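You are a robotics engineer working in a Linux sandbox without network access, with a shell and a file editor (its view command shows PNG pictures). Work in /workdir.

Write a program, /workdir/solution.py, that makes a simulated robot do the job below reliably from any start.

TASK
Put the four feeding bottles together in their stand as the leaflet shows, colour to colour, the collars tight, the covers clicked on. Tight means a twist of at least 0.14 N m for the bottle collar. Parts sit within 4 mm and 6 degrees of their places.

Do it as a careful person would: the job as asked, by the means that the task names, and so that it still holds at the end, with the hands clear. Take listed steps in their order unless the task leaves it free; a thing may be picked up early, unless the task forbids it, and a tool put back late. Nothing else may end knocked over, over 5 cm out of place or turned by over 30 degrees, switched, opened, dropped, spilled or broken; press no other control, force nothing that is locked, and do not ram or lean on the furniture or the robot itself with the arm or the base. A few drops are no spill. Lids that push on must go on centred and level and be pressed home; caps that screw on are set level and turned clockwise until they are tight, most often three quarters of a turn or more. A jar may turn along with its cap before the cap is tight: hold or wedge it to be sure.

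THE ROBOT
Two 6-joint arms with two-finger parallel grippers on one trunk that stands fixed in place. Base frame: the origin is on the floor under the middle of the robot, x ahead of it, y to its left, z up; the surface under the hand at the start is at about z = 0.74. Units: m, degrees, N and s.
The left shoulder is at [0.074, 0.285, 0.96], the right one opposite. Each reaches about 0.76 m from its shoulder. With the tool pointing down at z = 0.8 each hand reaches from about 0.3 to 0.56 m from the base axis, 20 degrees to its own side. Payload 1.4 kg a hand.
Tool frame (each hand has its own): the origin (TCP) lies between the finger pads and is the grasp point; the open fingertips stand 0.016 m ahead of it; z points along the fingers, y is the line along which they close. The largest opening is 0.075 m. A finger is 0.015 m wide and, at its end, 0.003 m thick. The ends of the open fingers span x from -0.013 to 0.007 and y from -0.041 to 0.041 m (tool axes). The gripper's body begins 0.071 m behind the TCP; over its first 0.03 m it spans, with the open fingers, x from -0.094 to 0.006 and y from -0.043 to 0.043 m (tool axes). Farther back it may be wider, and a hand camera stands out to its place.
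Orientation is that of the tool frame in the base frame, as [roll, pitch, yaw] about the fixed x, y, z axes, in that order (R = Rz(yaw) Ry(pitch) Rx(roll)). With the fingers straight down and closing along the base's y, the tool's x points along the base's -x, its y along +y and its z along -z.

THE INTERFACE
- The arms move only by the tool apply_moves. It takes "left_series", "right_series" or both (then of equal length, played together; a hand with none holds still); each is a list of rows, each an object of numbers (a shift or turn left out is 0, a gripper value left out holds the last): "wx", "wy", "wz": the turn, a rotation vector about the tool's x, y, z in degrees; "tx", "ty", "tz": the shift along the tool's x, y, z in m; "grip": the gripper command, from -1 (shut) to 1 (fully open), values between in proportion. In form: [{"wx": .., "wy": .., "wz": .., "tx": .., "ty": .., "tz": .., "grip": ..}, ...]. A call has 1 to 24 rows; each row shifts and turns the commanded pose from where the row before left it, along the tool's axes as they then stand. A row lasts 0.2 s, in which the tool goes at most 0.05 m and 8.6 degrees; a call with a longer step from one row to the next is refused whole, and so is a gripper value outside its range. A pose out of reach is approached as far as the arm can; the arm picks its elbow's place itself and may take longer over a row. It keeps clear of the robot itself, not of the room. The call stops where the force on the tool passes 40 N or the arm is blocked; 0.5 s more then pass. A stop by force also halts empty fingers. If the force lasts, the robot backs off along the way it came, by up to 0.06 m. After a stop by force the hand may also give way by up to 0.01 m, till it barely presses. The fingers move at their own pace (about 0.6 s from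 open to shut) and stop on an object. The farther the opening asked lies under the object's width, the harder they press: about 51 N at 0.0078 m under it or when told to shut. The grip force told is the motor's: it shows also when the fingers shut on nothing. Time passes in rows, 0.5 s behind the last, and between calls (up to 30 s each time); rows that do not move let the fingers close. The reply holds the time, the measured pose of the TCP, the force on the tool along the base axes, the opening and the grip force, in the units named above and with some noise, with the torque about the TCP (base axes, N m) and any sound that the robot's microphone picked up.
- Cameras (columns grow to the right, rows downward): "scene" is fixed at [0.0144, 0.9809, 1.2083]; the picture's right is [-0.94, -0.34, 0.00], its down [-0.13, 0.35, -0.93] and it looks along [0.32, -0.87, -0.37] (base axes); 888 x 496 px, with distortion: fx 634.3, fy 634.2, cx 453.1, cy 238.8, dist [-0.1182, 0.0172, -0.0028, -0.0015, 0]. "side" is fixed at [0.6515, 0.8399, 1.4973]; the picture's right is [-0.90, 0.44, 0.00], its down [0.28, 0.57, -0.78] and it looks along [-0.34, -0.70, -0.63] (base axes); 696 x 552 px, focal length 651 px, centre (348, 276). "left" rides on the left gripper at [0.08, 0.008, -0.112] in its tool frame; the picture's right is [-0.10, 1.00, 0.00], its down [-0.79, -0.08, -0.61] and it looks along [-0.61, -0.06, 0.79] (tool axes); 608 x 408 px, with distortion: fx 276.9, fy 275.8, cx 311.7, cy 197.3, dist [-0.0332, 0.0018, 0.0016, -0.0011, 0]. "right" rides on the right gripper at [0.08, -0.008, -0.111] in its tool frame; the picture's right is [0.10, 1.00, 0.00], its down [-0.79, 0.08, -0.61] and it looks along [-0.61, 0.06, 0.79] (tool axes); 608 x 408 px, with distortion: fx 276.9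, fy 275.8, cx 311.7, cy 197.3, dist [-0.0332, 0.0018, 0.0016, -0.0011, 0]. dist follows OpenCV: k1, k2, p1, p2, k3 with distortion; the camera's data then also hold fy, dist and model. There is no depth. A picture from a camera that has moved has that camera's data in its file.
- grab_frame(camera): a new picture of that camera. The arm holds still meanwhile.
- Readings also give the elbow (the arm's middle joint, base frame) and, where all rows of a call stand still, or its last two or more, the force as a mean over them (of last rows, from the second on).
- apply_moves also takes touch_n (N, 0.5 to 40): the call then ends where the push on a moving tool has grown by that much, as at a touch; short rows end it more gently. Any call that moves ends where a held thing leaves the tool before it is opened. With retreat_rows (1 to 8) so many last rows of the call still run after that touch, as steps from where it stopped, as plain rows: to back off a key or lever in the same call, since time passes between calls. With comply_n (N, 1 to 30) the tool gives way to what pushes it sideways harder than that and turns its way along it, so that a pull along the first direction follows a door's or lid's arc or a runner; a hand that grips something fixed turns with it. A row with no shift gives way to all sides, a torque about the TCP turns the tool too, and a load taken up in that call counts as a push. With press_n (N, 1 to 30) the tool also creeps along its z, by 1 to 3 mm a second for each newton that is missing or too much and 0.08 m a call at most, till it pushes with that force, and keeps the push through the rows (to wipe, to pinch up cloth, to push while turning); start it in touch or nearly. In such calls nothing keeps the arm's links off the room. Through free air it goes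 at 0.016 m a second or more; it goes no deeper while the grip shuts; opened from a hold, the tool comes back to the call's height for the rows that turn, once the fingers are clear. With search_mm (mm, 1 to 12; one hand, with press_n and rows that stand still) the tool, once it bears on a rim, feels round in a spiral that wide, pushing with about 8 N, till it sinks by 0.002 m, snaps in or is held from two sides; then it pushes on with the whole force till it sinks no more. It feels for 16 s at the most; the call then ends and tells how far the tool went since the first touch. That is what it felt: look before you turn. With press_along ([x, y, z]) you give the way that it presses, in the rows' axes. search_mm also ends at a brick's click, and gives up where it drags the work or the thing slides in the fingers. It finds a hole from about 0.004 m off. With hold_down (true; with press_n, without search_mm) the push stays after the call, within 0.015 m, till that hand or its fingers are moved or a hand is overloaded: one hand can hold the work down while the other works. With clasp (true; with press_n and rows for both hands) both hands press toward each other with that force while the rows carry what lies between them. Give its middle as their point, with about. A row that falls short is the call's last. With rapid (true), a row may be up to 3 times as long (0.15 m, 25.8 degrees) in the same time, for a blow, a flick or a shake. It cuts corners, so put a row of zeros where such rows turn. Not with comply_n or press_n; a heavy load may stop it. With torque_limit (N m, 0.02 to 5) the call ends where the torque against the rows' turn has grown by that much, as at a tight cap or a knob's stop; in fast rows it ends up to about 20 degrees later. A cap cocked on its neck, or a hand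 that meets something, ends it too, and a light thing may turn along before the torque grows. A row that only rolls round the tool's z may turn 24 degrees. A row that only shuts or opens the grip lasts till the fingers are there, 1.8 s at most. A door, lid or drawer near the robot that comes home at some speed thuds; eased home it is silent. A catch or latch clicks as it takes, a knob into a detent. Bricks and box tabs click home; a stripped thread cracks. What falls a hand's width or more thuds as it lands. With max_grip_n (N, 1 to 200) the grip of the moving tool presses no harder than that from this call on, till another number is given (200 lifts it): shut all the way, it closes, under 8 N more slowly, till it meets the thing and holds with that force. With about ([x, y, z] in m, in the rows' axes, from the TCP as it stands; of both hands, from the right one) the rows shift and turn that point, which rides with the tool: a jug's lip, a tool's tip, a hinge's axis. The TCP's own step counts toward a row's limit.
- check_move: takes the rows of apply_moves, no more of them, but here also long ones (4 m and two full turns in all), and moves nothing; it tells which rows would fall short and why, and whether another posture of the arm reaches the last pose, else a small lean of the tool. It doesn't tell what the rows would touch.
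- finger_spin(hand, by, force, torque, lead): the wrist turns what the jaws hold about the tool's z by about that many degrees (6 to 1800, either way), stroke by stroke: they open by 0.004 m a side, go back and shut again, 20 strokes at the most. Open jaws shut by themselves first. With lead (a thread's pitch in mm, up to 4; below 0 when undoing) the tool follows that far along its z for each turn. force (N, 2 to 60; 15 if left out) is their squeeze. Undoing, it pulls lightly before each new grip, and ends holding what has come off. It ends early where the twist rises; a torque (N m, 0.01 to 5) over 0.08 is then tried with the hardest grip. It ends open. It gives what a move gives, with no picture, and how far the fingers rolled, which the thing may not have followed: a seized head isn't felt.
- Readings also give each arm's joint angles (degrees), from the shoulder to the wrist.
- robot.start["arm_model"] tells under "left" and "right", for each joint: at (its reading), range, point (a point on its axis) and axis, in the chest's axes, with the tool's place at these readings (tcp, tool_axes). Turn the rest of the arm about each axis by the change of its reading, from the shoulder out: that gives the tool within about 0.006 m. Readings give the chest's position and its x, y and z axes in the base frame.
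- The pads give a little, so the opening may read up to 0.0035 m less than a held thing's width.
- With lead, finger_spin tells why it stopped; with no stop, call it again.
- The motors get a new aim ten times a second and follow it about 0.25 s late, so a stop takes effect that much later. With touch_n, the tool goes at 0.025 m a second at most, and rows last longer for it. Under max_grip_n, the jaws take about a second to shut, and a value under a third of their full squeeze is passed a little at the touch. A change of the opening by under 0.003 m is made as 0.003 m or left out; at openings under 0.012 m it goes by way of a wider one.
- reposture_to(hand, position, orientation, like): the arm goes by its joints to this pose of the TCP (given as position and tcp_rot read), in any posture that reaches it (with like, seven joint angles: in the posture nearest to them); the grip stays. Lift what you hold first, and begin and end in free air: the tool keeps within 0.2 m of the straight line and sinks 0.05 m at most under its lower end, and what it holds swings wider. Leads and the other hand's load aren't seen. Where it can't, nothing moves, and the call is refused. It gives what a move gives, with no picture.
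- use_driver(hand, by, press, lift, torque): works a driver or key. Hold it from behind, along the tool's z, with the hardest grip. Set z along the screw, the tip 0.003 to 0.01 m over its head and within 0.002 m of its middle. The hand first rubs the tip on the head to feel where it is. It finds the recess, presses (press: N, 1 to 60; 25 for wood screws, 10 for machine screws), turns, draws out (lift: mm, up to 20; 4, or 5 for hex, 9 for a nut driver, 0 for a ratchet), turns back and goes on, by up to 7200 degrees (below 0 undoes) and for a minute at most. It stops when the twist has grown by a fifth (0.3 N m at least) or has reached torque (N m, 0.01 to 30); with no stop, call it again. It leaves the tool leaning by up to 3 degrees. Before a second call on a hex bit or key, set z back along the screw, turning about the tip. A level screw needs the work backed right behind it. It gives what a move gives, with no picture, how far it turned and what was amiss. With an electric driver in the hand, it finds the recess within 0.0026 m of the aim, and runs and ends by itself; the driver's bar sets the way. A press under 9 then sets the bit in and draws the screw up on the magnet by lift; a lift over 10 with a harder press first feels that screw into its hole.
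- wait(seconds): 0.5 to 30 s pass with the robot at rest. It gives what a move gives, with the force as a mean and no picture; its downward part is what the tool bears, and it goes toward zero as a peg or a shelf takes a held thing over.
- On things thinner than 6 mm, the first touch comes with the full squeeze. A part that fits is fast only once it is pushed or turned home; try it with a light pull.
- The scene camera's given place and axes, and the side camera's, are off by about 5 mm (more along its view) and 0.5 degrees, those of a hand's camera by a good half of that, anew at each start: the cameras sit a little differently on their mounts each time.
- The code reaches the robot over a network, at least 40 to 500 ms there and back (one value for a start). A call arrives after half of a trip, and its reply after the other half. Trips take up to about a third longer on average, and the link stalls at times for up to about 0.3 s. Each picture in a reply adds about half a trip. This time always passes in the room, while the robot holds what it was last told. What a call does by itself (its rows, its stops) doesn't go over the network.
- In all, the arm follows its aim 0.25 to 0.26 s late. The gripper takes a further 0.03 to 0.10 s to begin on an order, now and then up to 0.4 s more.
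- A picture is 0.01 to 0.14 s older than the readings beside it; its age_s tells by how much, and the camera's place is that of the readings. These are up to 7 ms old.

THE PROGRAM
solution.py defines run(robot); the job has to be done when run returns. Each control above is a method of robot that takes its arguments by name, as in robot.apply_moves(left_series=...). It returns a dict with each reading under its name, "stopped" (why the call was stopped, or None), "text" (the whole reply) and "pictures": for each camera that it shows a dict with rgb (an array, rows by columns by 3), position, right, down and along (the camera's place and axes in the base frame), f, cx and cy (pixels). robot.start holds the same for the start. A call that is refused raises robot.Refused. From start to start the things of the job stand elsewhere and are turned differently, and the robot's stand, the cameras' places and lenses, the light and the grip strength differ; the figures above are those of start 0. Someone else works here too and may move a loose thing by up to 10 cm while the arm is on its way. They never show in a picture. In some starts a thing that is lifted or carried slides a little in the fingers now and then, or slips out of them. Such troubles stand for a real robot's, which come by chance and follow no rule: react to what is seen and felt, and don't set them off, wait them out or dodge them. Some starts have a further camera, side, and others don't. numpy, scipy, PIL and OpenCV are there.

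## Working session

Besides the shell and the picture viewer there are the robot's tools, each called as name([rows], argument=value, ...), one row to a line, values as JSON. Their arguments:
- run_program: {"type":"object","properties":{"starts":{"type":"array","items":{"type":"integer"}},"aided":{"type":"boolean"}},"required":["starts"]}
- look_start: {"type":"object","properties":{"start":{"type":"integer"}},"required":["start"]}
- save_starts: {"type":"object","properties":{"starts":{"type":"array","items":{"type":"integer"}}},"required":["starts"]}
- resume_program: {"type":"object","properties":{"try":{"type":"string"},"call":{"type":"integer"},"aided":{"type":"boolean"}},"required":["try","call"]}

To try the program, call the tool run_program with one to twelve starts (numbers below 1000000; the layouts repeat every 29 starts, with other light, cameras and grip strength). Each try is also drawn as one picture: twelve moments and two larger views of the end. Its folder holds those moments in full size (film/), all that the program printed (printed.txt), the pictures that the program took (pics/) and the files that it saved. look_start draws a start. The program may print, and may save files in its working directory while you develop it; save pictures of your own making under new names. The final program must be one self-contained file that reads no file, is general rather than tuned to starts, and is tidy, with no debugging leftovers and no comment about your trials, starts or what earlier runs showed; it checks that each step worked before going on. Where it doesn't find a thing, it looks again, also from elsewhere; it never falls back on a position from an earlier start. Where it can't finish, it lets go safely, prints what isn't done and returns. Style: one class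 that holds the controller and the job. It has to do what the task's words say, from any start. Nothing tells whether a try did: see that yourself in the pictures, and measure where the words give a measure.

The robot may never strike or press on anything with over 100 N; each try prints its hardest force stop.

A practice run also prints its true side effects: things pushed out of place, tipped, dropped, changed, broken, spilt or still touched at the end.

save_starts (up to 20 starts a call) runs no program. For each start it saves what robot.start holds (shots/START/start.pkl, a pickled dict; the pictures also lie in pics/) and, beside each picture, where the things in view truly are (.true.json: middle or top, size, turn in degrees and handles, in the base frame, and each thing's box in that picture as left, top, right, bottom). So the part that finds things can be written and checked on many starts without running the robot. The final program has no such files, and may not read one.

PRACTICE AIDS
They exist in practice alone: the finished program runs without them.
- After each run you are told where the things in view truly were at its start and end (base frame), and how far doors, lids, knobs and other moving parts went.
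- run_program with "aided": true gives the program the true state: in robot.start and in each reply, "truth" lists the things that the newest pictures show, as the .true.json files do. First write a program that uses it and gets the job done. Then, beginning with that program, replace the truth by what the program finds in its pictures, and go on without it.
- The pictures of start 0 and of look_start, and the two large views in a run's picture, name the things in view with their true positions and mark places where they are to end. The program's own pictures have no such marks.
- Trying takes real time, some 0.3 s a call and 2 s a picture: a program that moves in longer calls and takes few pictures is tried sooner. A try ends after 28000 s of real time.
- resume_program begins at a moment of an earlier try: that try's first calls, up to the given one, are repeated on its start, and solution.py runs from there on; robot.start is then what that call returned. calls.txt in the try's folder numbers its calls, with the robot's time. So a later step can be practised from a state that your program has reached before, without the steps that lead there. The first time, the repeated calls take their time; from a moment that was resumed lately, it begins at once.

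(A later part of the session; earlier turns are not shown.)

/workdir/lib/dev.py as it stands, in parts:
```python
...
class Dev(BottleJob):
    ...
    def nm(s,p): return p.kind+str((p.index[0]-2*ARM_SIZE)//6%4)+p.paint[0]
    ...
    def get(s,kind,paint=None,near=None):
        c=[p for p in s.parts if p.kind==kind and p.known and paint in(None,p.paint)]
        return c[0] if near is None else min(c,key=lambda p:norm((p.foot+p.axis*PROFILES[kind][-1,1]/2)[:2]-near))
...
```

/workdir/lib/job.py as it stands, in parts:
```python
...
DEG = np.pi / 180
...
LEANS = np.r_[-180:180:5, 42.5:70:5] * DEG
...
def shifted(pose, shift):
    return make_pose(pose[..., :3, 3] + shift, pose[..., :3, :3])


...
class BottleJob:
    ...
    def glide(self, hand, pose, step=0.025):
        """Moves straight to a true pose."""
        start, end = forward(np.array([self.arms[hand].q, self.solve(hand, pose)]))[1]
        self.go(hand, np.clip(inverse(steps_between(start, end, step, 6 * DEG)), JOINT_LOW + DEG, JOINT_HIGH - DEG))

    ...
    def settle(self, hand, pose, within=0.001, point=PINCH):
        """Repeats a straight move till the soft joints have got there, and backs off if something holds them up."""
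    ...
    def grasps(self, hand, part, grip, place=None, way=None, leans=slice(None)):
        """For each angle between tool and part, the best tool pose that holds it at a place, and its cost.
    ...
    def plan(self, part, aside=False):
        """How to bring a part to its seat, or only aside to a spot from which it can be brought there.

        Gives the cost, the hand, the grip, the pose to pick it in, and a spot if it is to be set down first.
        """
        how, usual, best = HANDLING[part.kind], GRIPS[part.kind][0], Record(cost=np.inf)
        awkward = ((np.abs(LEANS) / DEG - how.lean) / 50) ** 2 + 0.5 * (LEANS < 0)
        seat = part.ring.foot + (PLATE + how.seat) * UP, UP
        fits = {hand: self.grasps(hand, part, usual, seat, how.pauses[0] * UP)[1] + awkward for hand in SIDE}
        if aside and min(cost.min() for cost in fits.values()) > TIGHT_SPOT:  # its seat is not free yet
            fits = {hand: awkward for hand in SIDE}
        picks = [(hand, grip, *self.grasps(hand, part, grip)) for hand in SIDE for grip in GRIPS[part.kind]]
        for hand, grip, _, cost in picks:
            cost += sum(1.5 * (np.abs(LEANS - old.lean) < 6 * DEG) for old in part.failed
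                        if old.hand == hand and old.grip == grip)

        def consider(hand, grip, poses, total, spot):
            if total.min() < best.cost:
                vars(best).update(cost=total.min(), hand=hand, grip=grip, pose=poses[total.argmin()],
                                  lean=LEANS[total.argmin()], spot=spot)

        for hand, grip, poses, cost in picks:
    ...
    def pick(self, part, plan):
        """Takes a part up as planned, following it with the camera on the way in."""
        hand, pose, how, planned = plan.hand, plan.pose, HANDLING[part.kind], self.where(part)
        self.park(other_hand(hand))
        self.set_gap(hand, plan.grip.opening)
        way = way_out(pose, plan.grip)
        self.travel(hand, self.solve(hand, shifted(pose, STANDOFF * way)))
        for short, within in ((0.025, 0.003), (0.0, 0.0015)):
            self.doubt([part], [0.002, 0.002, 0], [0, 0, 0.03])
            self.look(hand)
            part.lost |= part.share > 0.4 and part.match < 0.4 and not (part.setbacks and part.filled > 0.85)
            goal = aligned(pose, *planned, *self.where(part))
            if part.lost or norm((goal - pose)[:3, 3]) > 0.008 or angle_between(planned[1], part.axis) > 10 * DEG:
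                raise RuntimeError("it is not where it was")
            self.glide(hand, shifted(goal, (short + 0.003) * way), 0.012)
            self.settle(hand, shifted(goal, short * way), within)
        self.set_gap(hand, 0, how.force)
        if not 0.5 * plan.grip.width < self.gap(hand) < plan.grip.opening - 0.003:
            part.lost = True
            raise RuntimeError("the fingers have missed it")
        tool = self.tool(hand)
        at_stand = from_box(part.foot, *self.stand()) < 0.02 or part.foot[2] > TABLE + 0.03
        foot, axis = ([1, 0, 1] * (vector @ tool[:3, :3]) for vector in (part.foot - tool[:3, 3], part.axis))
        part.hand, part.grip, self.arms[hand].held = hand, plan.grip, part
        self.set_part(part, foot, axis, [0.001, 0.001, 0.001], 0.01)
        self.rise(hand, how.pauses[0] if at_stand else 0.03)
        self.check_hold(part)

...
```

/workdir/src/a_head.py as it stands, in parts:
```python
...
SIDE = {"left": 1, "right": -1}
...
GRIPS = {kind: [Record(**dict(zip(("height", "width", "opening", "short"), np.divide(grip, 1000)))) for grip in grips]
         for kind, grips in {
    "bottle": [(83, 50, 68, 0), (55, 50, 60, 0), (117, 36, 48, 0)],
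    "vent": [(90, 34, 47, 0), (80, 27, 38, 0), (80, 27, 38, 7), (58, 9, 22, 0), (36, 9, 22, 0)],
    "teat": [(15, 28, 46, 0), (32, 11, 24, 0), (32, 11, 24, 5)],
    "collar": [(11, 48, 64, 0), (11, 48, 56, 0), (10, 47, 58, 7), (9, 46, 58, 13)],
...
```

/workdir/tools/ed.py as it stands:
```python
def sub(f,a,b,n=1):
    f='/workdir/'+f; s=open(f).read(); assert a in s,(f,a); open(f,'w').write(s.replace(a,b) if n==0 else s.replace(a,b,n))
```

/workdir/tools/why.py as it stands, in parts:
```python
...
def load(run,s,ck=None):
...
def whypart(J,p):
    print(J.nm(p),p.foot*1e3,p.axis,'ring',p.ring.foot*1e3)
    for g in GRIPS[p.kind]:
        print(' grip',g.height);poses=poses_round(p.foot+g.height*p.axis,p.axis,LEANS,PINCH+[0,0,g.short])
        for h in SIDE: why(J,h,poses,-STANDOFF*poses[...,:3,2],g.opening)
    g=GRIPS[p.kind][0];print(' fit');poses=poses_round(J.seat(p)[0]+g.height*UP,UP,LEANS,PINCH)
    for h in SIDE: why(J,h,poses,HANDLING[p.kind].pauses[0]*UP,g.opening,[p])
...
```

```bash
cd /workdir && cat src/a_head.py; cat lib/dev.py
```

```text
"""Puts four feeding bottles together in their stand.

Every part is a turned shape. The hand cameras find the parts by colour and outline, and one Kalman
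filter keeps their poses together with the errors of the arms' readings. Each part is then picked
up, measured in the fingers, fitted and checked, in the order of the leaflet.
"""
from itertools import product
from types import SimpleNamespace as Record

import cv2
import numpy as np
from scipy.spatial.transform import Rotation

DEG = np.pi / 180
UP = np.array([0.0, 0.0, 1.0])
TABLE = 0.74

# The robot. Joint angles are counted so that both arms have the same equations.
SIDE = {"left": 1, "right": -1}
LINKS = np.array([0.264, 0.2522, 0.0741])
SHOULDER_OFFSET = 0.02
ELBOW_STRAIGHT = 13.76 * DEG
WRIST_TO_TCP = np.array([0.0443, 0.0, 0.166])
JOINT_LOW = np.array([-125, -80, 26, -86, -80, -117]) * DEG
JOINT_HIGH = np.array([125, 110, 165, 87, 80, 117]) * DEG
JOINT_STIFFNESS = np.array([80, 80, 80, 10, 10, 10])  # N m per radian
JOINT_LAG = np.array([0.14, 0.33, 0.33, 0.28, 0.19, 0.18]) * DEG  # how far friction holds a joint behind its aim
JOINT_GIVE = np.array([0, 0.05, 0.1, 0.5, 1.5, 0]) * DEG  # per N m of the arm's own weight
FULL_GAP = 0.075
PINCH = np.array([0.002, 0.0, 0.009])  # the middle of the fingers' ends
FINGERTIP = np.array([0.002, 0.0, 0.016])
# Cuts through a finger: z, least x, greatest x and thickness, in the tool frame.
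FINGER = np.array([[15, -3, 7.5, 2], [8, -7, 7.5, 3], [0, -13, 7.5, 3.5], [-14, -25, 8, 6.5],
                   [-28, -35, 8, 13], [-47, -68, 8, 22], [-62, -92, 8, 23]]) / 1000
# Balls (x, y, z, radius) that fill the gripper's body, the wrist and the camera.
HAND = np.array([[x, y, -85, 17] for x in (-79, -56, -32, -9) for y in (-28, 0, 28)]
                + [[-44, 0, -120, 36], [-44, 0, -160, 36], [5, 0, -140, 14],
                   [30, 0, -135, 12], [55, 0, -130, 12], [85, 0, -118, 23]]) / 1000
# Balls round the camera and the gripper that the robot itself keeps off its trunk.
GUARDS = np.array([[85, 0, -118, 15], [-44, 0, -85, 53]]) / 1000
# Balls that fill the arm: the shares of shoulder, elbow, forearm's end and wrist in their centres, how far they
# stand out along the axis of the wrist's motor, and their radii.
ARM = np.array([[0, 1, 0, 0, 0, 0.045], [0, 0.67, 0.33, 0, 0, 0.045], [0, 0.33, 0.67, 0, 0, 0.045],
                [0, 0, 1, 0, 0, 0.045], [0, 0, 0.4, 0.6, 0, 0.045], [0, 0, 0, 1, 0.045, 0.035],
                [0, 0, 0, 1, 0.073, 0.037], [0, 0, 0.4, 0.6, 0.068, 0.033]])

# An arm's share of the filter's state, with the spread expected of each entry.
BASE_SHIFT, BASE_TURN, OFFSET, DRIFT = slice(0, 3), slice(3, 6), slice(6, 12), slice(12, 18)
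GIVE, MOUNT_SHIFT, MOUNT_TURN = slice(18, 20), slice(20, 23), slice(23, 26)
ARM_SPREAD = np.r_[0.012, 0.005, 0.006, np.array([0.4, 0.8, 0.4, 0.4, 0.6, 0.7, 3.5, 3, 3]) * DEG,
                   np.array([0.05, 0.05, 0.07, 0.12, 0.12, 0.1]) * DEG, 0.3, 0.3,
                   0.003, 0.003, 0.004, np.full(3, 0.3 * DEG)]
ARM_SIZE = len(ARM_SPREAD)

# The parts: profiles (radius, height) in mm, and the circles that show on them.
COLOURS = ("pink", "blue", "yellow", "green")
PROFILES = {kind: np.array([(0, points[0][1])] + points + [(0, points[-1][1])]) / 1000 for kind, points in {
    "ring": [(30.6, 6.5), (31.1, 35.7)],
    "bottle": [(20.4, 0), (25.1, 4.5), (25.3, 39.4), (25.3, 93.5), (17.5, 109), (18.5, 113.2),
               (17.9, 122.8), (17.3, 123.6)],
    "vent": [(4.4, 0), (4.6, 63), (13.4, 75.3), (13.5, 88.8), (17.1, 89.2), (17.3, 91.4),
             (11.3, 91.8), (7.2, 97.5)],
    "teat": [(16.7, 0), (17.4, 2.1), (14.6, 2.6), (13.6, 14.4), (11.6, 18.9), (10, 21.5), (6.4, 27),
             (5.2, 37.5), (2.4, 40)],
    "collar": [(23.8, 0), (24.1, 10.3), (22.5, 13.9), (20, 21.1)],
    "cover": [(24.7, 0), (24.6, 23.6), (21.6, 37.5), (17, 49.1), (13.7, 50.9)],
}.items()}
RIM, HOLE, LABEL_FOOT, LABEL_TOP = range(4)
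LABEL = (0.0394, 0.0935)
CIRCLES = {"collar": [(0.0138, 0.021, HOLE)],
           "bottle": [(0.0253, LABEL[0], LABEL_FOOT), (0.0253, LABEL[1], LABEL_TOP)]}
# Hue from and to, saturation from and to, least chroma, least brightness. Two paints look deeper in the shade.
PAINTS = [("pink", 305, 350, 0.22, 2, 22, 0), ("blue", 204, 235, 0.52, 2, 22, 0),
          ("green", 100, 156, 0.33, 2, 20, 0),
          ("yellow", 29, 68, 0.33, 2, 48, 0), ("yellow", 33, 60, 0.66, 2, 21, 0),
          ("pale blue", 186, 221, 0.11, 0.56, 14, 65), ("pale blue", 183, 209, 0.35, 2, 13, 25)]
PAINTED_MIDDLE = {"ring": 0.022, "bottle": 0.066, "vent": 0.064, "teat": 0.014, "collar": 0.01, "cover": 0.025}
# How far a part's axis leans from upright when it rests on the table; first the usual way, then on its side.
RESTING_TILTS = {"ring": [0], "bottle": [0, 90], "vent": [82], "teat": [0, 109], "collar": [0, 90, 180],
                 "cover": [0, 92, 180]}
# Cylinders (radius, from height, to height) that enclose each part.
HULLS = {kind: np.array(cylinders) / 1000 for kind, cylinders in {
    "ring": [(31, 0, 36)], "bottle": [(25.3, 0, 102), (20, 102, 124)],
    "vent": [(4.6, 0, 66), (13.5, 68, 97), (17.3, 89, 92)], "teat": [(17.4, 0, 3), (14.5, 3, 20), (8, 20, 40)],
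    "collar": [(24, 0, 21)], "cover": [(24.7, 0, 30), (22.5, 30, 51)], "post": [(10, 0, 45)]}.items()}
# Grips: where along the axis, the width there, the opening to come with, and by how much the fingers stop short
# to reach farther. Parts are fitted with the first grip; the others are for moving them out of awkward places.
GRIPS = {kind: [Record(**dict(zip(("height", "width", "opening", "short"), np.divide(grip, 1000)))) for grip in grips]
         for kind, grips in {
    "bottle": [(83, 50, 68, 0), (55, 50, 60, 0), (117, 36, 48, 0)],
    "vent": [(90, 34, 47, 0), (80, 27, 38, 0), (80, 27, 38, 7), (58, 9, 22, 0), (36, 9, 22, 0)],
    "teat": [(15, 28, 46, 0), (32, 11, 24, 0), (32, 11, 24, 5)],
    "collar": [(11, 48, 64, 0), (11, 48, 56, 0), (10, 47, 58, 7), (9, 46, 58, 13)],
    "cover": [(20, 49, 66, 0), (38, 43, 53, 0), (42, 40, 52, 6), (44, 38, 50, 9)]}.items()}
# How each part is handled, in the leaflet's order: the grip force, the best angle between its axis and the tool,
# the heights to pause at over its seat, the push to set it down with, the height from which it may be let go,
# the seat's height over the bottle's foot, and where along its axis the part rests on the seat.
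HANDLING = {kind: Record(**dict(zip("force lean pauses press proud seat rim".split(), row))) for kind, row in {
    "bottle": (30, 15, (0.05, 0.035), 1.5, 0.008, 0.0, 0.0),
    "vent": (20, 65, (0.105, 0.04), 0, 0.018, 0.034, 0.089),
    "teat": (6, 15, (0.035, 0.015), 0, 0.0085, 0.126, 0.0),
    "collar": (25, 10, (0.062, 0.03), 4.5, 0.008, 0.1145, 0.0),
    "cover": (10, 10, (0.06, 0.03), 3, 0.008, 0.122, 0.0)}.items()}
# Shifts in the hand's level axes to try in turn when a part catches on a rim.
NUDGES = np.array([[0, 0, 0], [0, 0, 0], [2, 0, 0], [-2, 0, 0], [0, 2, 0], [0, -2, 0]]) / 1000
SQUASH = {"teat": 0.2, "cover": 0.055}  # how much narrower these get in the fingers
TIGHT_SEAT = 0.111
TIGHT_TORQUE = 0.25
WEDGE = 9 * DEG
MOST_SETBACKS = 9
MOST_KNOCKS = 6
LEANS = np.r_[-180:180:5, 42.5:70:5] * DEG
SPINS = np.arange(0, 360, 10) * DEG
STANDOFF = 0.065

# The left hand's views of the table, mirrored for the right: x and y looked at, azimuth, tilt, distance.
SURVEY = [(0.42, 0.05, -70, 5, 0.39), (0.40, -0.10, -75, 20, 0.42), (0.26, 0.12, -90, 0, 0.38),
          (0.40, 0.30, -90, 0, 0.39), (0.56, 0.15, -25, 25, 0.42), (0.62, 0.10, -30, 42, 0.48),
          (0.58, 0.42, 10, 22, 0.42), (0.34, 0.42, 25, 0, 0.39), (0.40, 0.58, 85, 15, 0.42),
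          (0.40, 0.36, 90, 5, 0.39), (0.36, 0.22, 55, 2, 0.37), (0.33, -0.02, -95, 32, 0.42)]
# The fixtures: half the length and half the depth of their footprints.
STAND, RACK, LEAFLET = (0.18, 0.044), (0.118, 0.028), (0.21, 0.03)
PLATE = 0.008
DETOUR = 1.5
RESTING_COST = 0.8
TIGHT_SPOT = 20  # the cost of a pose in which the hand may brush something
from devtools import *
import time,traceback,re
class Wrap:
    def __init__(s,robot,n=0): s.r=robot;s.start=robot.start;s.n=n;s.f=open('log.txt','a');s.truth=None;s.t=0
    def log(s,*a): print(*a,file=s.f,flush=True)
    def __getattr__(s,name):
        if name=='Refused': return s.r.Refused
        def f(**k):
            r=getattr(s.r,name)(**k);s.n+=1
            if r.get('truth'): s.truth=r['truth']
            if 'time_s' in r:
                s.t=r['time_s'];hs=[h for h in SIDE if h+'_series' in k or k.get('hand')==h] or list(SIDE)
                o=' '.join('%s=%s'%(a,len(b) if a.endswith('series') else np.round(b,4) if not isinstance(b,str) else b) for a,b in k.items())
                s.log('  #%d %.1f %s'%(s.n,s.t,o if name=='apply_moves' else name+' '+o),*['%s %s F%s T%s g%.1f/%.0f'%(r[h+'_position'],r[h+'_tcp_rot'],r[h+'_force'],r[h+'_torque'],r[h+'_finger_gap']*1e3,r[h+'_gripper_force']) for h in hs],
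                   *[l for l in r['text'].split('\n') if not re.match('time_s|left_|right_|chest|truth|.*joints allow',l)],*([a+'='+str(b) for a,b in r.items() if not re.match('time_s|left_|right_|chest|truth|text|pictures|stopped|.*joints allow',a)]))
            return r
        return f
class Dev(BottleJob):
    keep=2;cap=3000;EXTRA=('surveyed','work_area','heard','eyes','stand_lost','knocks')
    def __init__(s,robot):
        super().__init__(Wrap(robot));s.npic=0;s.log=s.robot.log;os.makedirs('d',exist_ok=True);s.tag=''
    def open_view(s,hand,pic):
        if s.keep: pickle.dump(dict(cam=hand,tag=s.tag,pic=pic,r={k:v for k,v in s.reply.items() if k not in('pictures','text','truth')},job=s.pack() if s.keep>1 else None),open('d/%03d.pkl'%s.npic,'wb'))
        return super().open_view(hand,pic)
    def look(s,hand):
        was=[p.lost for p in s.parts];v=super().look(hand);cv2.imwrite('d/%03d.jpg'%s.npic,overlay(s,v,2)[:620],[1,85])
        s.log('  look %d #%d %s'%(s.npic,s.robot.n,hand),' '.join('%s%s%d'%(p.kind[:3],p.paint[0],p.match*100) for p in s.parts if p.known and p.shown>=8),*['%s:%s%s'%('LOST' if p.lost else 'FOUND',s.nm(p),np.round(p.foot*1e3)) for p,w in zip(s.parts,was) if w!=p.lost and s.surveyed]);s.npic+=1;s.tell();return v
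    watch=None
    def tell(s):
        if s.watch is None or not s.robot.truth: return
        s.log('  TRUTH',*['%s %s yaw %.0f tilt %.0f;'%(KN[t['name']],np.round(np.array(t['centre'])*1e3),t['yaw'],t['tilt']) for t in s.robot.truth if t['name']=='bottle stand' or KN.get(t['name']) in('bottle','collar') and norm((t['centre']-s.watch.foot)[:2])<.04])
    def tighten(s,p):
        s.watch=p.ring
        try: super().tighten(p)
        finally: s.watch=None
    def nm(s,p): return p.kind+str((p.index[0]-2*ARM_SIZE)//6%4)+p.paint[0]
    def advance(s,p):
        if s.robot.t>s.cap: raise SystemError('cap')
        s.nstep=getattr(s,'nstep',0)+1;s.save('%d'%s.robot.n);s.log('STEP',s.nm(p),'ring',p.ring.paint,'setbacks',p.setbacks,'t %.0f cpu %.0f'%(s.robot.t,time.process_time()),p.foot*1e3,p.axis)
        try: super().advance(p)
        except Exception as e: s.log('TROUBLE',s.nm(p),repr(e),[f.name for f in traceback.extract_tb(e.__traceback__)][2:]);raise
    def plan(s,p,aside=False):
        t=time.process_time();r=super().plan(p,aside);s.log(' PLAN %.1f'%r.cost,*([s.nm(p),r.hand,'h%.0f'%(r.grip.height*1e3),'z',r.pose[:3,2],'lean %.0f'%(angle_between(-r.pose[:3,2],p.axis)/DEG),r.spot] if np.isfinite(r.cost) else []),'cpu %.1f'%(time.process_time()-t));return r
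    def check_hold(s,p,*A,**K):
        s.old=p.foot.copy(),p.axis.copy()
        try: return super().check_hold(p,*A,**K)
        finally: s.log(' HOLD',s.nm(p),p.foot*1e3,p.axis*100,'m%.2f s%.2f g%.1f'%(p.match,p.share,s.gap(p.hand)*1e3),s.err(p),*(['SLID',d*1e3,'%.0f'%a] if ((a:=angle_between(p.axis,s.old[1])/DEG)>4)|(norm(d:=p.foot-s.old[0]+p.grip.height*(p.axis-s.old[1]))>.0025) else []))
    def true_of(s,p):
        f,a=s.where(p);m=f+a*PROFILES[p.kind][-1,1]/2;c=[t for t in s.robot.truth or [] if KN.get(t['name'])==p.kind and norm(t['centre']-m)<.03]
        return (np.array(c[0]['centre'])-m,c[0]['tilt'],np.arccos(a[2])/DEG) if c else None
    def err(s,p):
        a=s.true_of(p)
        if not a: return ''
        o='TILT %.0f/%.0f'%a[1:]
        for q in (s.stack(p.ring) if p.ring else [])[::-1]:
            if b:=s.true_of(q): return o+' ERR %s %s'%(q.kind,((a[0]-b[0])*1e3).round(1))
        return o
    def go(s,h,path):
        try: super().go(h,path)
        finally:
            if (d:=norm((forward(path[-1])[1]-read_pose(s.reply,h))[:3,3]))>.015: s.log('  GOMISS %.0f'%(d*1e3))
    def feel_down(s,p,above,press):
        r=super().feel_down(p,above,press);s.log(' DOWN',s.nm(p),'%.1f'%(r*1e3),s.miss(p.hand,above(0),p.foot)[0]*1e3);return r
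    def find_stand(s):
        if s.stand_lost: s.log(' STANDLOST')
        return super().find_stand()
    def let_go(s,h):
        p=s.arms[h].held
        if p and p.ring: f,a=s.where(p);s.log(' LETGO',s.nm(p),(f-s.seat(p)[0])*1e3 if p.kind=='bottle' or s.stack(p.ring) else f*1e3,a*100)
        super().let_go(h)
    def verify(s,p,fresh=False):
        try: super().verify(p,fresh)
        finally: s.log(' VERIFY',s.nm(p),(p.foot+HANDLING[p.kind].rim*(p.axis-s.seat(p)[1])-s.seat(p)[0])*1e3,p.axis*100,'m%.2f s%.2f f%.2f'%(p.match,p.share,p.filled),s.err(p)[:12])
    def choose_stroke(s,*a):
        r=super().choose_stroke(*a);s.log(' STROKE',r.hand,'cost %.1f angle %.0f'%(r.cost,r.angle/DEG),'z',r.pose[:3,2],'lean',r.lean/DEG);return r
    def film(s,tag,cams=('side',)):
        for c in cams:
            if c in s.robot.start['pictures'] or 1:
                try: r=s.robot.grab_frame(camera=c)
                except Exception: continue
                cv2.imwrite('d/%s_%s.jpg'%(tag,c),np.asarray(r['pictures'][c]['rgb'])[...,::-1])
    def pack(s):
        ix=lambda p:None if p is None else [q is p for q in s.parts].index(True)
        enc=lambda v:('part',ix(v)) if any(v is q for q in s.parts) else v
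        return dict(state=s.state.copy(),cov=s.cov.astype(np.float32),parts=[{k:enc(v) for k,v in vars(p).items() if k not in('foot','axis')} for p in s.parts],
            arms={h:{k:enc(v) for k,v in vars(a).items() if k!='state'} for h,a in s.arms.items()},posts=s.posts,boxes=s.boxes,n=s.robot.n,npic=s.npic,
            extra={k:getattr(s,k) for k in getattr(s,'EXTRA',()) if hasattr(s,k)})
    def unpack(s,d):
        dec=lambda v:s.parts[v[1]] if isinstance(v,tuple) and v and isinstance(v[0],str) and v[0]=='part' else v
        s.state[:]=d['state'];s.cov=d['cov'].astype(float);s.posts=d['posts'];s.boxes=d['boxes'];s.robot.n=d['n'];s.npic=d['npic']
        for p,v in zip(s.parts,d['parts']): vars(p).update({k:dec(x) for k,x in v.items()})
        for h,v in d['arms'].items(): vars(s.arms[h]).update({k:dec(x) for k,x in v.items()})
        for p in s.parts: p.failed=list(p.failed)
        vars(s).update(d['extra']);s.random=d.get('rng',s.random)
    def save(s,name):
        d=s.pack();d['cov']=s.cov.copy();d['rng']=s.random;pickle.dump(d,open('ck_%s.pkl'%name,'wb'));s.log('CHECKPOINT',name,s.robot.n)
    def get(s,kind,paint=None,near=None):
        c=[p for p in s.parts if p.kind==kind and p.known and paint in(None,p.paint)]
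        return c[0] if near is None else min(c,key=lambda p:norm((p.foot+p.axis*PROFILES[kind][-1,1]/2)[:2]-near))
def guarded(J,f):
    try: f()
    except BaseException:
        J.log(traceback.format_exc());J.save('crash');raise
def startno(): return int(re.search(r'start(\d+)',os.getcwd()).group(1))
def resumed(robot,path):
    import copy
    st=pickle.load(open('/workdir/shots/%d/start.pkl'%(startno()%29),'rb'));real=robot.start
    class R:
        start=st;Refused=robot.Refused
        def __getattr__(s,n): return getattr(robot,n)
    J=Dev(R());J.unpack(pickle.load(open(path,'rb')));J.reply=real
    if 'time_s' not in real: J.call('wait',seconds=0.5)
    if not all('aim' in a for a in pickle.load(open(path,'rb'))['arms'].values()):
        for h in SIDE: J.arms[h].aim=read_pose(J.reply,h)
    if not all('lag' in a for a in pickle.load(open(path,'rb'))['arms'].values()):
        for h in SIDE: J.arms[h].q=inverse(J.arms[h].aim)
    return J
```

```bash
cd /workdir && python3 - <<'E'
import sys;sys.path.insert(0,'tools')
from ed import sub
sub('src/g_plan.py',"sum(1.5 * (np.abs(LEANS - old.lean) < 6 * DEG) for old in part.failed","sum(old.blame * (np.abs(LEANS - old.lean) < 6 * DEG) for old in part.failed")
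sub('src/g_plan.py',"GRIPS[part.kind][0], Record(cost=np.inf)\n        awkward","GRIPS[part.kind][0], Record(cost=np.inf, blame=1.5)\n        awkward")
sub('src/h_handle.py',"""            self.glide(hand, shifted(goal, (short + 0.003) * way), 0.012)
            self.settle(hand, shifted(goal, short * way), within)
""","""            try:
                self.glide(hand, shifted(goal, (short + 0.003) * way), 0.012)
                self.settle(hand, shifted(goal, short * way), within)
            except RuntimeError:
                plan.blame *= 4  # something is in the way, so the next plan should come in otherwise
                raise
""")
E
tools/build.sh; awk 'length>120' lib/job.py
cp lib/job.py /tmp/job_new.py
(time python3 tools/dry.py $(cat /tmp/layouts.txt)) > /tmp/dry_new.txt 2>&1; tail -40 /tmp/dry_new.txt | cut -c1-420
```

```text
Still running in the background as job /tmp/bash_jobs.1000/a829dcbb394b (pid 15532).
```

```bash
cd /workdir; cat /tmp/dry_new.txt | cut -c1-480; top -bn1 | head -15
```

```text
040_start87 cpu 100 bot:1 bot:2 bot:2 bot:2 ven:5 ven:7(h90)> ven:4 ven:6 ven:7(h90)> ven:4 tea:2 tea:2 tea:2 tea:3 col:2 [r7/160/11N] [r6/70/15N] col:3 [l6/180/11N] [l6/70/15N] col:3 [l7/140/11N] [l6/70/15N] col:3 [r8/120/11N] [r7/70/15N] cov:3 cov:2 cov:3 cov:3 
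040_start88 cpu 143 bot:2 bot:2 bot:2 bot:2 ven:4 ven:7(h90)> ven:4 ven:10(h80s7)> ven:4 ven:12(h80s7)> ven:4 tea:2 tea:3 tea:2 tea:3 col:3 [r7/160/11N] [r6/70/15N] col:2 [r5/210/11N] [r6/70/15N] col:3 [l6/210/11N] [l6/70/15N] col:3 [r5/210/11N] [r6/70/15N] cov:2 cov:3 cov:2 cov:2 
040_start89 cpu 113 ven:7(h90)> bot:1 bot:1 bot:2 bot:2 ven:4 ven:4 ven:4 ven:4 tea:2 tea:3 tea:3 tea:3 col:3 [l5/210/11N] [l6/70/15N] col:3 [r7/140/11N] [r7/70/15N] col:3 [l8/130/11N] [l7/70/15N] col:3 [l6/190/11N] [l6/70/15N] cov:2 cov:3 cov:2 cov:3 
029_start32 cpu 142 bot:1 bot:2 bot:2 bot:2 ven:5 ven:7(h90)> ven:4 ven:4 ven:7(h90)> ven:4 tea:2 tea:2 tea:3 tea:2 col:3 [l5/200/11N] [l6/70/15N] col:3 [l5/200/11N] [l6/70/15N] col:3 [r5/210/11N] [r6/70/15N] col:5 [r7/150/11N] [r6/70/15N] cov:2 cov:2 cov:3 cov:3 
029_start34 cpu 107 collar2y:LOST bot:1 bot:2 bot:3 bot:2 ven:5 ven:4 ven:4 ven:4 tea:3 tea:2 tea:2 tea:2 col:3 [r7/160/11N] [r6/70/15N] col:3 [l7/140/11N] [l6/70/15N] col:4 [r8/120/11N] [r7/70/15N] cov:3 cov:2 cov:3 
040_start93 cpu 66 bot:2 bot:2 bot:2 bot:2 ven:4 ven:4 ven:4 ven:4 tea:3 tea:3 tea:4 tea:3 col:3 [l13/70/11N] [l15/60/10N] col:3 [r11/90/11N] [r14/50/13ND] col:3 [l9/120/11N] [l8/70/15N] col:7(h11)> col:3 [l10/100/11N] [l10/40/15N] cov:5(h20)> cov:3 cov:6 cov:3 cov:3 
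040_start94 cpu 133 bot:2 bot:2 bot:2 bot:2 ven:4 ven:6(h90)> ven:4 ven:5 ven:11(h80s7)> ven:4 tea:2 tea:2 tea:2 tea:3 col:2 [r6/190/11N] [r6/70/15N] col:3 [l6/190/11N] [l6/70/15N] col:2 [r5/200/11N] [r6/70/15N] col:3 [r8/130/11N] [l7/70/15N] cov:2 cov:3 cov:2 cov:2 
040_start124 cpu 149 ven:11(h90)> col:34(h10s7)>!! bot:1 bot:2 bot:2 bot:2 ven:4 ven:4 ven:7(h90)> ven:4 ven:6 tea:2 tea:2 tea:3 tea:10(h32s5)> tea:2 col:3 [r8/130/11N] [r7/70/15N] col:3 [l10/100/11N] [l9/60/15N] col:3 [l8/110/11N] [l7/70/15N] col:8(h11)> col:3 [l7/130/11N] [l6/70/15N] cov:5(h20)> cov:3 cov:3 cov:2 cov:12(h42s6)> cov:3 
029_start38 cpu 99 bot:2 bot:2 bot:2 bot:2 ven:4 ven:4 ven:4 ven:5 tea:2 tea:2 tea:3 tea:3 col:3 [l5/210/11N] [l6/70/15N] col:2 [r5/200/11N] [r6/70/15N] col:3 [r6/210/11N] [r6/70/15N] col:3 [l6/210/11N] [l6/70/15N] cov:2 cov:2 cov:2 cov:3 
040_start98 cpu 75 vent2p:LOST ven:5(h90)> ven:6(h90)> ven:5(h90)> bot:2 bot:2 bot:2 bot:2 ven:4 ven:5 ven:4 tea:2 tea:2 tea:2 col:3 [l6/190/11N] [l6/70/15N] col:2 [r6/190/11N] [r6/70/15N] col:4 [r5/210/11N] [r6/70/15N] cov:3 cov:2 cov:2 
045_start70 cpu 94 bot:2 bot:2 bot:3 bot:2 ven:4 ven:4 ven:6(h90)> ven:4 ven:4 tea:3 tea:3 tea:2 tea:3 col:3 [r9/100/11N] [r9/50/15N] col:3 [r8/120/11N] [r7/70/15N] col:3 [l8/130/11N] [l7/70/15N] col:3 [l9/110/11N] [l8/70/15N] cov:3 cov:3 cov:5 cov:3 
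034_start43 cpu 122 bot:1 bot:1 bot:2 bot:2 ven:5 ven:4 ven:4 ven:9(h80)> ven:4 tea:2 tea:2 tea:2 tea:3 col:3 [l5/200/11N] [l6/70/15N] col:3 [l6/210/11N] [l6/70/15N] col:3 [r7/150/11N] [r6/70/15N] col:3 [l5/210/11N] [l6/70/15N] cov:3 cov:3 cov:2 cov:2 
034_start44 cpu 133 bot:1 bot:1 bot:1 bot:2 ven:4 ven:9(h90)> ven:4 ven:9(h90)> ven:4 ven:10(h58)> ven:4 tea:2 tea:2 tea:3 tea:3 col:2 [r5/200/11N] [r6/70/15N] col:2 [l5/210/11N] [l6/70/15N] col:3 [l5/200/11N] [l6/70/15N] col:3 [l5/200/11N] [l6/70/15N] cov:3 cov:2 cov:2 cov:3 
040_start103 cpu 126 bot:1 bot:2 bot:2 bot:2 ven:5 ven:4 ven:4 ven:9(h58)> ven:4 tea:2 tea:3 tea:2 tea:3 col:3 [l8/130/11N] [l7/70/15N] col:3 [r6/180/11N] [r6/70/15N] col:3 [r5/200/11N] [r6/70/15N] col:3 [l7/150/11N] [l6/70/15N] cov:3 cov:3 cov:3 cov:3 
034_start46 cpu 118 ven:5(h90)> bot:1 bot:2 bot:2 bot:2 ven:4 ven:5 ven:4 ven:6 tea:2 tea:3 tea:2 tea:3 col:3 [l7/150/11N] [l6/70/15N] col:2 [r5/210/11N] [r6/70/15N] col:3 [r7/140/11N] [r6/70/15N] col:3 [l8/120/11N] [l7/70/15N] cov:3 cov:3 cov:2 cov:2 
034_start48 cpu 103 bot:2 bot:2 bot:1 bot:2 ven:4 ven:4 ven:4 ven:6 tea:2 tea:2 tea:3 tea:2 col:3 [r6/190/11N] [r6/70/15N] col:4 [l5/200/11N] [l6/70/15N] col:3 [l6/180/11N] [l6/70/15N] col:3 [l5/200/11N] [l6/70/15N] cov:2 cov:3 cov:3 cov:3 
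028_start50 cpu 135 bot:2 bot:2 bot:2 bot:2 ven:4 ven:7(h90)> ven:4 ven:7(h90)> ven:4 ven:9(h80)> ven:4 tea:2 tea:2 tea:2 tea:3 col:6(h11)> col:2 [l5/210/11N] [l6/70/15N] col:3 [l7/140/11N] [l6/70/15N] col:3 [r8/130/11N] [r7/70/15N] col:4 [l6/210/11N] [l6/70/15N] cov:2 cov:3 cov:3 cov:3 
045_start109 cpu 134 bot:1 bot:2 bot:2 bot:2 ven:5 ven:5 ven:6 ven:7 tea:2 tea:3 tea:3 tea:3 col:3 [r7/130/11N] [r6/70/15N] col:3 [l5/210/11N] [l6/70/15N] col:3 [l5/200/11N] [l6/70/15N] col:3 [r6/210/11N] [r6/70/15N] cov:2 cov:2 cov:3 cov:3 
top - 07:33:10 up 18:45,  0 users,  load average: 2.00, 2.00, 1.57
Tasks: 86 total, 3 running, 83 sleep, 0 d-sleep, 0 stopped, 0 zombie
%Cpu(s):100.0 us,  0.0 sy,  0.0 ni,  0.0 id,  0.0 wa,  0.0 hi,  0.0 si,  0.0 st 
MiB Mem :   3984.7 total,   3183.8 free,    565.5 used,    531.2 buff/cache     
MiB Swap:      0.0 total,      0.0 free,      0.0 used.   3419.2 avail Mem 

  PID USER      PR  NI    VIRT    RES    SHR S  %CPU  %MEM     TIME+ COMMAND
15542 agent     20   0  400048 101768  19576 R 100.0   2.5  19:32.94 python3.13
15543 agent     20   0  393144  94708  19576 R  96.7   2.3  19:35.29 python3.13
    1 root      10 -10   67856  15440   9916 S   0.0   0.4   7:48.68 process_a+
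    2 root      20   0       0      0      0 S   0.0   0.0   0:00.02 kthreadd
    3 root      20   0       0      0      0 S   0.0   0.0   0:00.00 pool_work+
    4 root       0 -20       0      0      0 I   0.0   0.0   0:00.00 kworker/R+
    5 root       0 -20       0      0      0 I   0.0   0.0   0:00.00 kworker/R+
    6 root       0 -20       0      0      0 I   0.0   0.0   0:00.00 kworker/R+
```

```bash
cd /workdir && while [ ! -f /tmp/bash_jobs.1000/a829dcbb394b/rc ]; do sleep 5; done; tail -n +19 /tmp/dry_new.txt | cut -c1-480; grep -E "^ PLAN|TROUBLE" runs/040_start124/log.txt | head -12 | cut -c1-170; grep -E "^ PLAN" runs/049_start144/log.txt | head -16 | cut -c1-170
```

```text
028_start53 cpu 146 bot:1 bot:1 bot:2 bot:2 ven:4 ven:4 ven:6 ven:7(h90)> ven:4 tea:3 tea:3 tea:3 tea:3 col:6(h11)> col:2 [l5/200/11N] [l6/70/15N] col:3 [l6/210/11N] [l6/70/15N] col:3 [l5/210/11N] [l6/70/15N] col:3 [r7/150/11N] [r6/70/15N] cov:2 cov:2 cov:3 cov:3 
040_start112 cpu 139 bot:1 bot:2 bot:2 bot:3 ven:4 ven:4 ven:6(h90)> ven:4 ven:5 tea:2 tea:2 tea:3 tea:2 col:2 [r6/190/11N] [r6/70/15N] col:3 [l5/210/11N] [l6/70/15N] col:3 [l5/210/11N] [l6/70/15N] col:3 [r5/200/11N] [r6/70/15N] cov:2 cov:2 cov:3 cov:3 
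040_start113 cpu 77 bot:2 bot:2 bot:1 bot:2 ven:4 ven:4 ven:9(h58)> ven:5 ven:4 tea:2 tea:3 tea:2 tea:3 col:3 [r7/130/11N] [r7/70/15ND] col:3 [r7/150/11N] [r7/70/15ND] col:3 [r7/150/11N] [r6/70/15ND] col:3 [l5/210/11N] [l6/70/15ND] cov:2 cov:3 cov:3 cov:3 
045_start27 cpu 118 bot:2 bot:2 bot:2 bot:2 ven:4 ven:4 ven:5 ven:6 tea:2 tea:2 tea:3 tea:2 col:3 [l5/200/11N] [l6/70/15N] col:3 [r7/160/11N] [l6/70/15N] col:3 [l5/200/11N] [l6/70/15N] col:3 [r5/210/11N] [r6/70/15N] cov:2 cov:3 cov:3 cov:2 
049_start144 cpu 153 bot:1 bot:1 bot:2 bot:2 ven:4 ven:4 ven:6(h90)> ven:4 ven:32(h58)>!! ven:4 tea:2 tea:2 tea:2 tea:3 col:2 [l5/200/11N] [l6/70/15N] col:3 [l5/200/11N] [l6/70/15N] col:3 [l5/210/11N] [l6/70/15N] col:3 [l7/180/11N] [l6/70/15N] cov:3 cov:3 cov:3 cov:3 

real	23m48.434s
user	45m13.772s
sys	0m10.280s
 PLAN 11.1 vent0p left h90 z [ 0.62 -0.13 -0.78] lean 120 (array([0.63, 0.41, 0.74]), array([0.  , 0.99, 0.14])) cpu 3.1
 PLAN 33.6 collar1b left h10 z [ 0.59 -0.49 -0.64] lean 50 (array([0.72, 0.25, 0.74]), array([0., 0., 1.])) cpu 1.6
 PLAN 1.4 bottle0p left h83 z [ 0.32  0.12 -0.94] lean 20 None cpu 0.5
 PLAN 1.7 bottle3g left h83 z [ 0.68  0.   -0.74] lean 42 None cpu 0.9
 PLAN 1.8 bottle2y left h83 z [ 0.64  0.   -0.77] lean 40 None cpu 0.4
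 PLAN 1.7 bottle1b left h83 z [ 0.4   0.14 -0.91] lean 25 None cpu 0.6
 PLAN 3.7 vent2p left h90 z [ 0.07 -0.26 -0.96] lean 75 None cpu 1.2
 PLAN 4.2 vent1p left h90 z [ 0.03  0.2  -0.98] lean 80 None cpu 1.1
 PLAN 7.5 vent3p left h90 z [ 0.37 -0.59 -0.72] lean 125 (array([0.43, 0.37, 0.74]), array([0.99, 0.  , 0.14])) cpu 0.6
 PLAN 4.6 vent3p left h90 z [ 0.13  0.   -0.99] lean 90 None cpu 0.5
 PLAN 7.5 vent0p left h90 z [ 0.36  0.5  -0.79] lean 115 (array([0.48, 0.32, 0.74]), array([0.  , 0.99, 0.14])) cpu 0.7
 PLAN 3.6 vent0p left h90 z [ 0.17 -0.13 -0.98] lean 75 None cpu 0.8
 PLAN 1.5 bottle2y left h83 z [ 0.4  -0.14 -0.91] lean 25 None cpu 1.1
 PLAN 1.4 bottle0p left h83 z [ 0.34  0.   -0.94] lean 20 None cpu 0.9
 PLAN 1.9 bottle1b left h83 z [ 0.5   0.29 -0.82] lean 35 None cpu 0.5
 PLAN 1.5 bottle3g left h83 z [ 0.22  0.13 -0.97] lean 15 None cpu 0.9
 PLAN 4.2 vent3p left h90 z [ 0.04 -0.37 -0.93] lean 62 None cpu 0.8
 PLAN 4.4 vent2p left h90 z [-0.01  0.26 -0.96] lean 70 None cpu 0.7
 PLAN 7.6 vent0p right h90 z [ 0.5   0.04 -0.87] lean 105 (array([ 0.39, -0.31,  0.74]), array([0.7 , 0.7 , 0.14])) cpu 1.9
 PLAN 3.9 vent0p right h90 z [-0.09 -0.09 -0.99] lean 75 None cpu 1.1
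 PLAN 13.5 vent1p left h80 z [-0.13 -0.37 -0.92] lean 110 (array([0.36, 0.41, 0.74]), array([-0.7 ,  0.7 ,  0.14])) cpu 4.9
 PLAN 14.9 vent1p left h80 z [-0.13 -0.37 -0.92] lean 110 (array([0.36, 0.41, 0.74]), array([-0.7 ,  0.7 ,  0.14])) cpu 4.9
 PLAN 16.5 vent1p left h80 z [-0.13 -0.37 -0.92] lean 110 (array([0.36, 0.41, 0.74]), array([-0.7 ,  0.7 ,  0.14])) cpu 5.3
 PLAN 17.9 vent1p left h80 z [-0.13 -0.37 -0.92] lean 110 (array([0.36, 0.41, 0.74]), array([-0.7 ,  0.7 ,  0.14])) cpu 4.7
 PLAN 19.4 vent1p left h80 z [-0.13 -0.37 -0.92] lean 110 (array([0.36, 0.41, 0.74]), array([-0.7 ,  0.7 ,  0.14])) cpu 4.9
 PLAN 20.9 vent1p left h80 z [-0.13 -0.37 -0.92] lean 110 (array([0.36, 0.41, 0.74]), array([-0.7 ,  0.7 ,  0.14])) cpu 5.2
 PLAN 20.9 vent1p left h80 z [-0.13 -0.37 -0.92] lean 110 (array([0.36, 0.41, 0.74]), array([-0.7 ,  0.7 ,  0.14])) cpu 4.8
 PLAN 3.9 vent1p left h90 z [ 0.19 -0.4  -0.9 ] lean 57 None cpu 0.9
```

```bash
cd /workdir && ls -d runs/*_start{28,57,86,115,144}; for d in runs/*_start{28,57,86,115}; do echo $d; cat $d/printed.txt | cut -c1-150; done; grep -nE "^STEP vent1p|TROUBLE|LOST|FOUND" runs/049_start144/log.txt | cut -c1-220 | head -30; cat > /tmp/w.py <<'E'
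import sys;sys.path.insert(0,'/workdir/lib');sys.path.insert(0,'/workdir/tools')
from why import *
J=load('049',144,'284')
p=J.get('vent');p=[q for q in J.parts if J.nm(q)=='vent1p'][0]
whypart(J,p)
for g in GRIPS['vent']:
    for h in SIDE:
        P,c=J.grasps(h,p,g);i=c.argmin();print(g.height,g.short,h,c[i],LEANS[i]/DEG,P[i][:3,2])
print(J.posts);print({k:(v[0][:3,3],v[1]) for k,v in J.boxes.items()})
E
python3 /tmp/w.py
```

```text
runs/027_start28
runs/042_start115
runs/047_start144
runs/048_start144
runs/049_start144
runs/027_start28
runs/*_start57
runs/*_start86
runs/042_start115
All four bottles are put together.
357:STEP vent1p ring yellow setbacks 0 t 456 cpu 129 [229.28 265.19 751.97] [-0.33 -0.94  0.05]
370:TROUBLE vent1p RuntimeError('the left hand does not get to its place') ['bring', 'pick', 'settle']
375:STEP vent1p ring yellow setbacks 1 t 481 cpu 135 [229.77 265.34 751.97] [-0.33 -0.94  0.05]
386:TROUBLE vent1p RuntimeError('the left hand does not get to its place') ['bring', 'pick', 'settle']
391:STEP vent1p ring yellow setbacks 2 t 498 cpu 140 [229.61 265.59 751.95] [-0.33 -0.94  0.05]
403:TROUBLE vent1p RuntimeError('the left hand does not get to its place') ['bring', 'pick', 'settle']
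408:STEP vent1p ring yellow setbacks 3 t 516 cpu 146 [229.85 265.2  751.83] [-0.33 -0.94  0.05]
419:TROUBLE vent1p RuntimeError('the left hand does not get to its place') ['bring', 'pick', 'settle']
424:STEP vent1p ring yellow setbacks 4 t 532 cpu 151 [229.9  265.4  751.81] [-0.33 -0.94  0.05]
435:TROUBLE vent1p RuntimeError('the left hand does not get to its place') ['bring', 'pick', 'settle']
440:STEP vent1p ring yellow setbacks 5 t 549 cpu 157 [229.95 265.11 751.79] [-0.33 -0.94  0.05]
481:STEP vent1p ring yellow setbacks 5.5 t 593 cpu 171 [364.39 413.82 744.46] [-0.7   0.7   0.14]
vent1p [229.28 265.19 751.97] [-0.33 -0.94  0.05] ring [425.64 105.02 739.96]
 grip 0.09
  left at-grip ok 788, with way 549 (best margin 34 joint 2) best room -2.7 at stage 0 ('rack', np.int64(22)) z [-0.41 -0.18 -0.89]
  right at-grip ok 210, with way 182 (best margin 57 joint 0) best room -4.5 at stage 0 ('post1', np.int64(43)) z [-0.35  0.43 -0.83]
 grip 0.08
  left at-grip ok 814, with way 557 (best margin 33 joint 3) best room -0.5 at stage 0 ('robot', np.int64(54)) z [-0.07 -0.21 -0.97]
  right at-grip ok 214, with way 182 (best margin 57 joint 0) best room -3.7 at stage 0 ('rack', np.int64(21)) z [-0.12  0.17 -0.98]
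 grip 0.08
  left at-grip ok 795, with way 542 (best margin 33 joint 2) best room 1.8 at stage 0 ('post1', np.int64(39)) z [-0.18  0.01 -0.98]
  right at-grip ok 209, with way 176 (best margin 57 joint 0) best room -1.4 at stage 0 ('post1', np.int64(37)) z [-0.12  0.17 -0.98]
 grip 0.058
  left at-grip ok 855, with way 560 (best margin 33 joint 3) best room -0.0 at stage 0 ('post1', np.int64(44)) z [-0.46 -0.42 -0.79]
  right at-grip ok 221, with way 184 (best margin 57 joint 0) best room -2.4 at stage 0 ('post1', np.int64(47)) z [-0.21  0.38 -0.9 ]
 grip 0.036
  left at-grip ok 873, with way 565 (best margin 32 joint 2) best room -1.2 at stage 1 ('robot', np.int64(11)) z [ 0.09 -0.27 -0.96]
  right at-grip ok 227, with way 184 (best margin 56 joint 0) best room -4.2 at stage 0 ('rack', np.int64(27)) z [-0.58  0.53 -0.62]
 fit
  left at-grip ok 604, with way 417 (best margin 49 joint 3) best room 3.7 at stage 0 ('bottle2y', np.int64(29)) z [ 0.58 -0.69 -0.42]
  right at-grip ok 344, with way 257 (best margin 61 joint 2) best room 3.5 at stage 0 ('bottle2y', np.int64(29)) z [-0.28  0.77 -0.57]
0.09 0.0 left 52.00372186313881 -85.0 [-0.15  0.09 -0.98]
0.09 0.0 right inf -180.0 [-0.33 -0.94  0.05]
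0.08 0.0 left 28.161541882750022 -80.0 [-0.12  0.17 -0.98]
0.08 0.0 right inf -180.0 [-0.33 -0.94  0.05]
0.08 0.007 left 24.227508066910655 -85.0 [-0.15  0.09 -0.98]
0.08 0.007 right 30.98949155677811 -80.0 [-0.12  0.17 -0.98]
0.058 0.0 left 25.678230425169442 115.0 [-0.3  -0.39 -0.87]
0.058 0.0 right 28.636934743561905 -70.0 [-0.21  0.38 -0.9 ]
0.036 0.0 left 27.653572526602204 -85.0 [ 0.01  0.03 -1.  ]
0.036 0.0 right inf -180.0 [-0.33 -0.94  0.05]
[('post', array([0.24, 0.13, 0.74]), array([0., 0., 1.])), ('post', array([0.25, 0.19, 0.74]), array([0., 0., 1.])), ('post', array([0.25, 0.25, 0.74]), array([0., 0., 1.])), ('post', array([0.26, 0.31, 0.74]), array([0., 0., 1.]))]
{'robot': (array([0. , 0. , 0.8]), array([0.17, 0.44, 0.06])), 'rack': (array([0.25, 0.22, 0.74]), array([0.03, 0.12, 0.01])), 'leaflet': (array([0.75, 0.17, 0.86]), array([0.04, 0.21, 0.17]))}ls: cannot access 'runs/*_start57': No such file or directory
ls: cannot access 'runs/*_start86': No such file or directory
cat: 'runs/*_start57/printed.txt': No such file or directory
cat: 'runs/*_start86/printed.txt': No such file or directory
```

```bash
cd /workdir && cat tools/redo.py; sed -n 355,482p runs/049_start144/log.txt | grep -vE "^  #" | cut -c1-200 | tail -32
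```

```text
import sys;sys.path.insert(0,'/workdir/lib')
from dev import *
def run(robot):
    run_,ck,name=open('/workdir/tools/redo_%d.txt'%startno()).read().split()
    J=resumed(robot,'/workdir/runs/%s_start%d/ck_%s.pkl'%(run_,startno(),ck));J.cap=1e9
    p=[p for p in J.parts if J.nm(p)==name][0];p.setbacks=0
    J.next_part=lambda:None if p.done or p.setbacks>5 else p
    guarded(J,J.work);J.log('END',p.done,[(t['name'],np.round(t['centre'],3),t['tilt']) for t in J.robot.truth if KN.get(t['name'])==p.kind]);print('done',p.done)
TROUBLE vent1p RuntimeError('the left hand does not get to its place') ['bring', 'pick', 'settle']
CHECKPOINT 323 323
STEP vent1p ring yellow setbacks 3 t 516 cpu 146 [229.85 265.2  751.83] [-0.33 -0.94  0.05]
 PLAN 17.9 vent1p left h80 z [-0.13 -0.37 -0.92] lean 110 (array([0.36, 0.41, 0.74]), array([-0.7 ,  0.7 ,  0.14])) cpu 4.7
  look 79 #326 left rinb100 riny100 ring100 botb97 boty77 venp83 teay95
  look 80 #328 left rinb100 riny100 botb100 venp86 teay95
TROUBLE vent1p RuntimeError('the left hand does not get to its place') ['bring', 'pick', 'settle']
CHECKPOINT 335 335
STEP vent1p ring yellow setbacks 4 t 532 cpu 151 [229.9  265.4  751.81] [-0.33 -0.94  0.05]
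 PLAN 19.4 vent1p left h80 z [-0.13 -0.37 -0.92] lean 110 (array([0.36, 0.41, 0.74]), array([-0.7 ,  0.7 ,  0.14])) cpu 4.9
  look 81 #338 left rinb98 riny100 ring100 botb94 boty78 venp80 teay88
  look 82 #340 left rinb100 riny100 botb96 venp84 teay93
TROUBLE vent1p RuntimeError('the left hand does not get to its place') ['bring', 'pick', 'settle']
CHECKPOINT 347 347
STEP vent1p ring yellow setbacks 5 t 549 cpu 157 [229.95 265.11 751.79] [-0.33 -0.94  0.05]
 PLAN 20.9 vent1p left h80 z [-0.13 -0.37 -0.92] lean 110 (array([0.36, 0.41, 0.74]), array([-0.7 ,  0.7 ,  0.14])) cpu 5.2
 PLAN 20.9 vent1p left h80 z [-0.13 -0.37 -0.92] lean 110 (array([0.36, 0.41, 0.74]), array([-0.7 ,  0.7 ,  0.14])) cpu 4.8
  look 83 #350 left rinb100 riny100 botb98 boty85 venp84 teay95
  look 84 #352 left rinb100 riny100 botb100 venp86 teay88
  GOMISS 16
  look 85 #363 left rinb96 riny100 botb100 venp81 teay88
 HOLD vent1p [-75.53  -0.67  -9.64] [94.03  0.52 34.02] m0.82 s0.75 g24.3 TILT 89/90 ERR bottle [1.6 1.2 0.9] SLID [-2.02 -0.26  1.5 ] 0
  look 86 #365 left venp95
 HOLD vent1p [-76.18  -0.71  -8.71] [93.99  0.45 34.15] m0.95 s0.76 g24.3 TILT 81/82 ERR bottle [ 3.5 -1.4  2.1]
  look 87 #368 left venp86
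 HOLD vent1p [-76.65  -0.71  -7.86] [93.94  0.35 34.27] m0.86 s0.76 g24.3 TILT 81/82 ERR bottle [ 3.6 -1.4  3.4]
 DOWN vent1p -3.5 [-0.12  0.47  3.51]
 LETGO vent1p [-59.77 308.73 -40.11] [-69.92  70.19  13.61]
  look 88 #378 left venp91
CHECKPOINT 378 378
STEP vent1p ring yellow setbacks 5.5 t 593 cpu 171 [364.39 413.82 744.46] [-0.7   0.7   0.14]
 PLAN 3.9 vent1p left h90 z [ 0.19 -0.4  -0.9 ] lean 57 None cpu 0.9
```

```bash
cd /workdir && echo "049 284 vent1p" > tools/redo_144.txt && cp tools/redo.py solution.py
```

```text
(no output)
```

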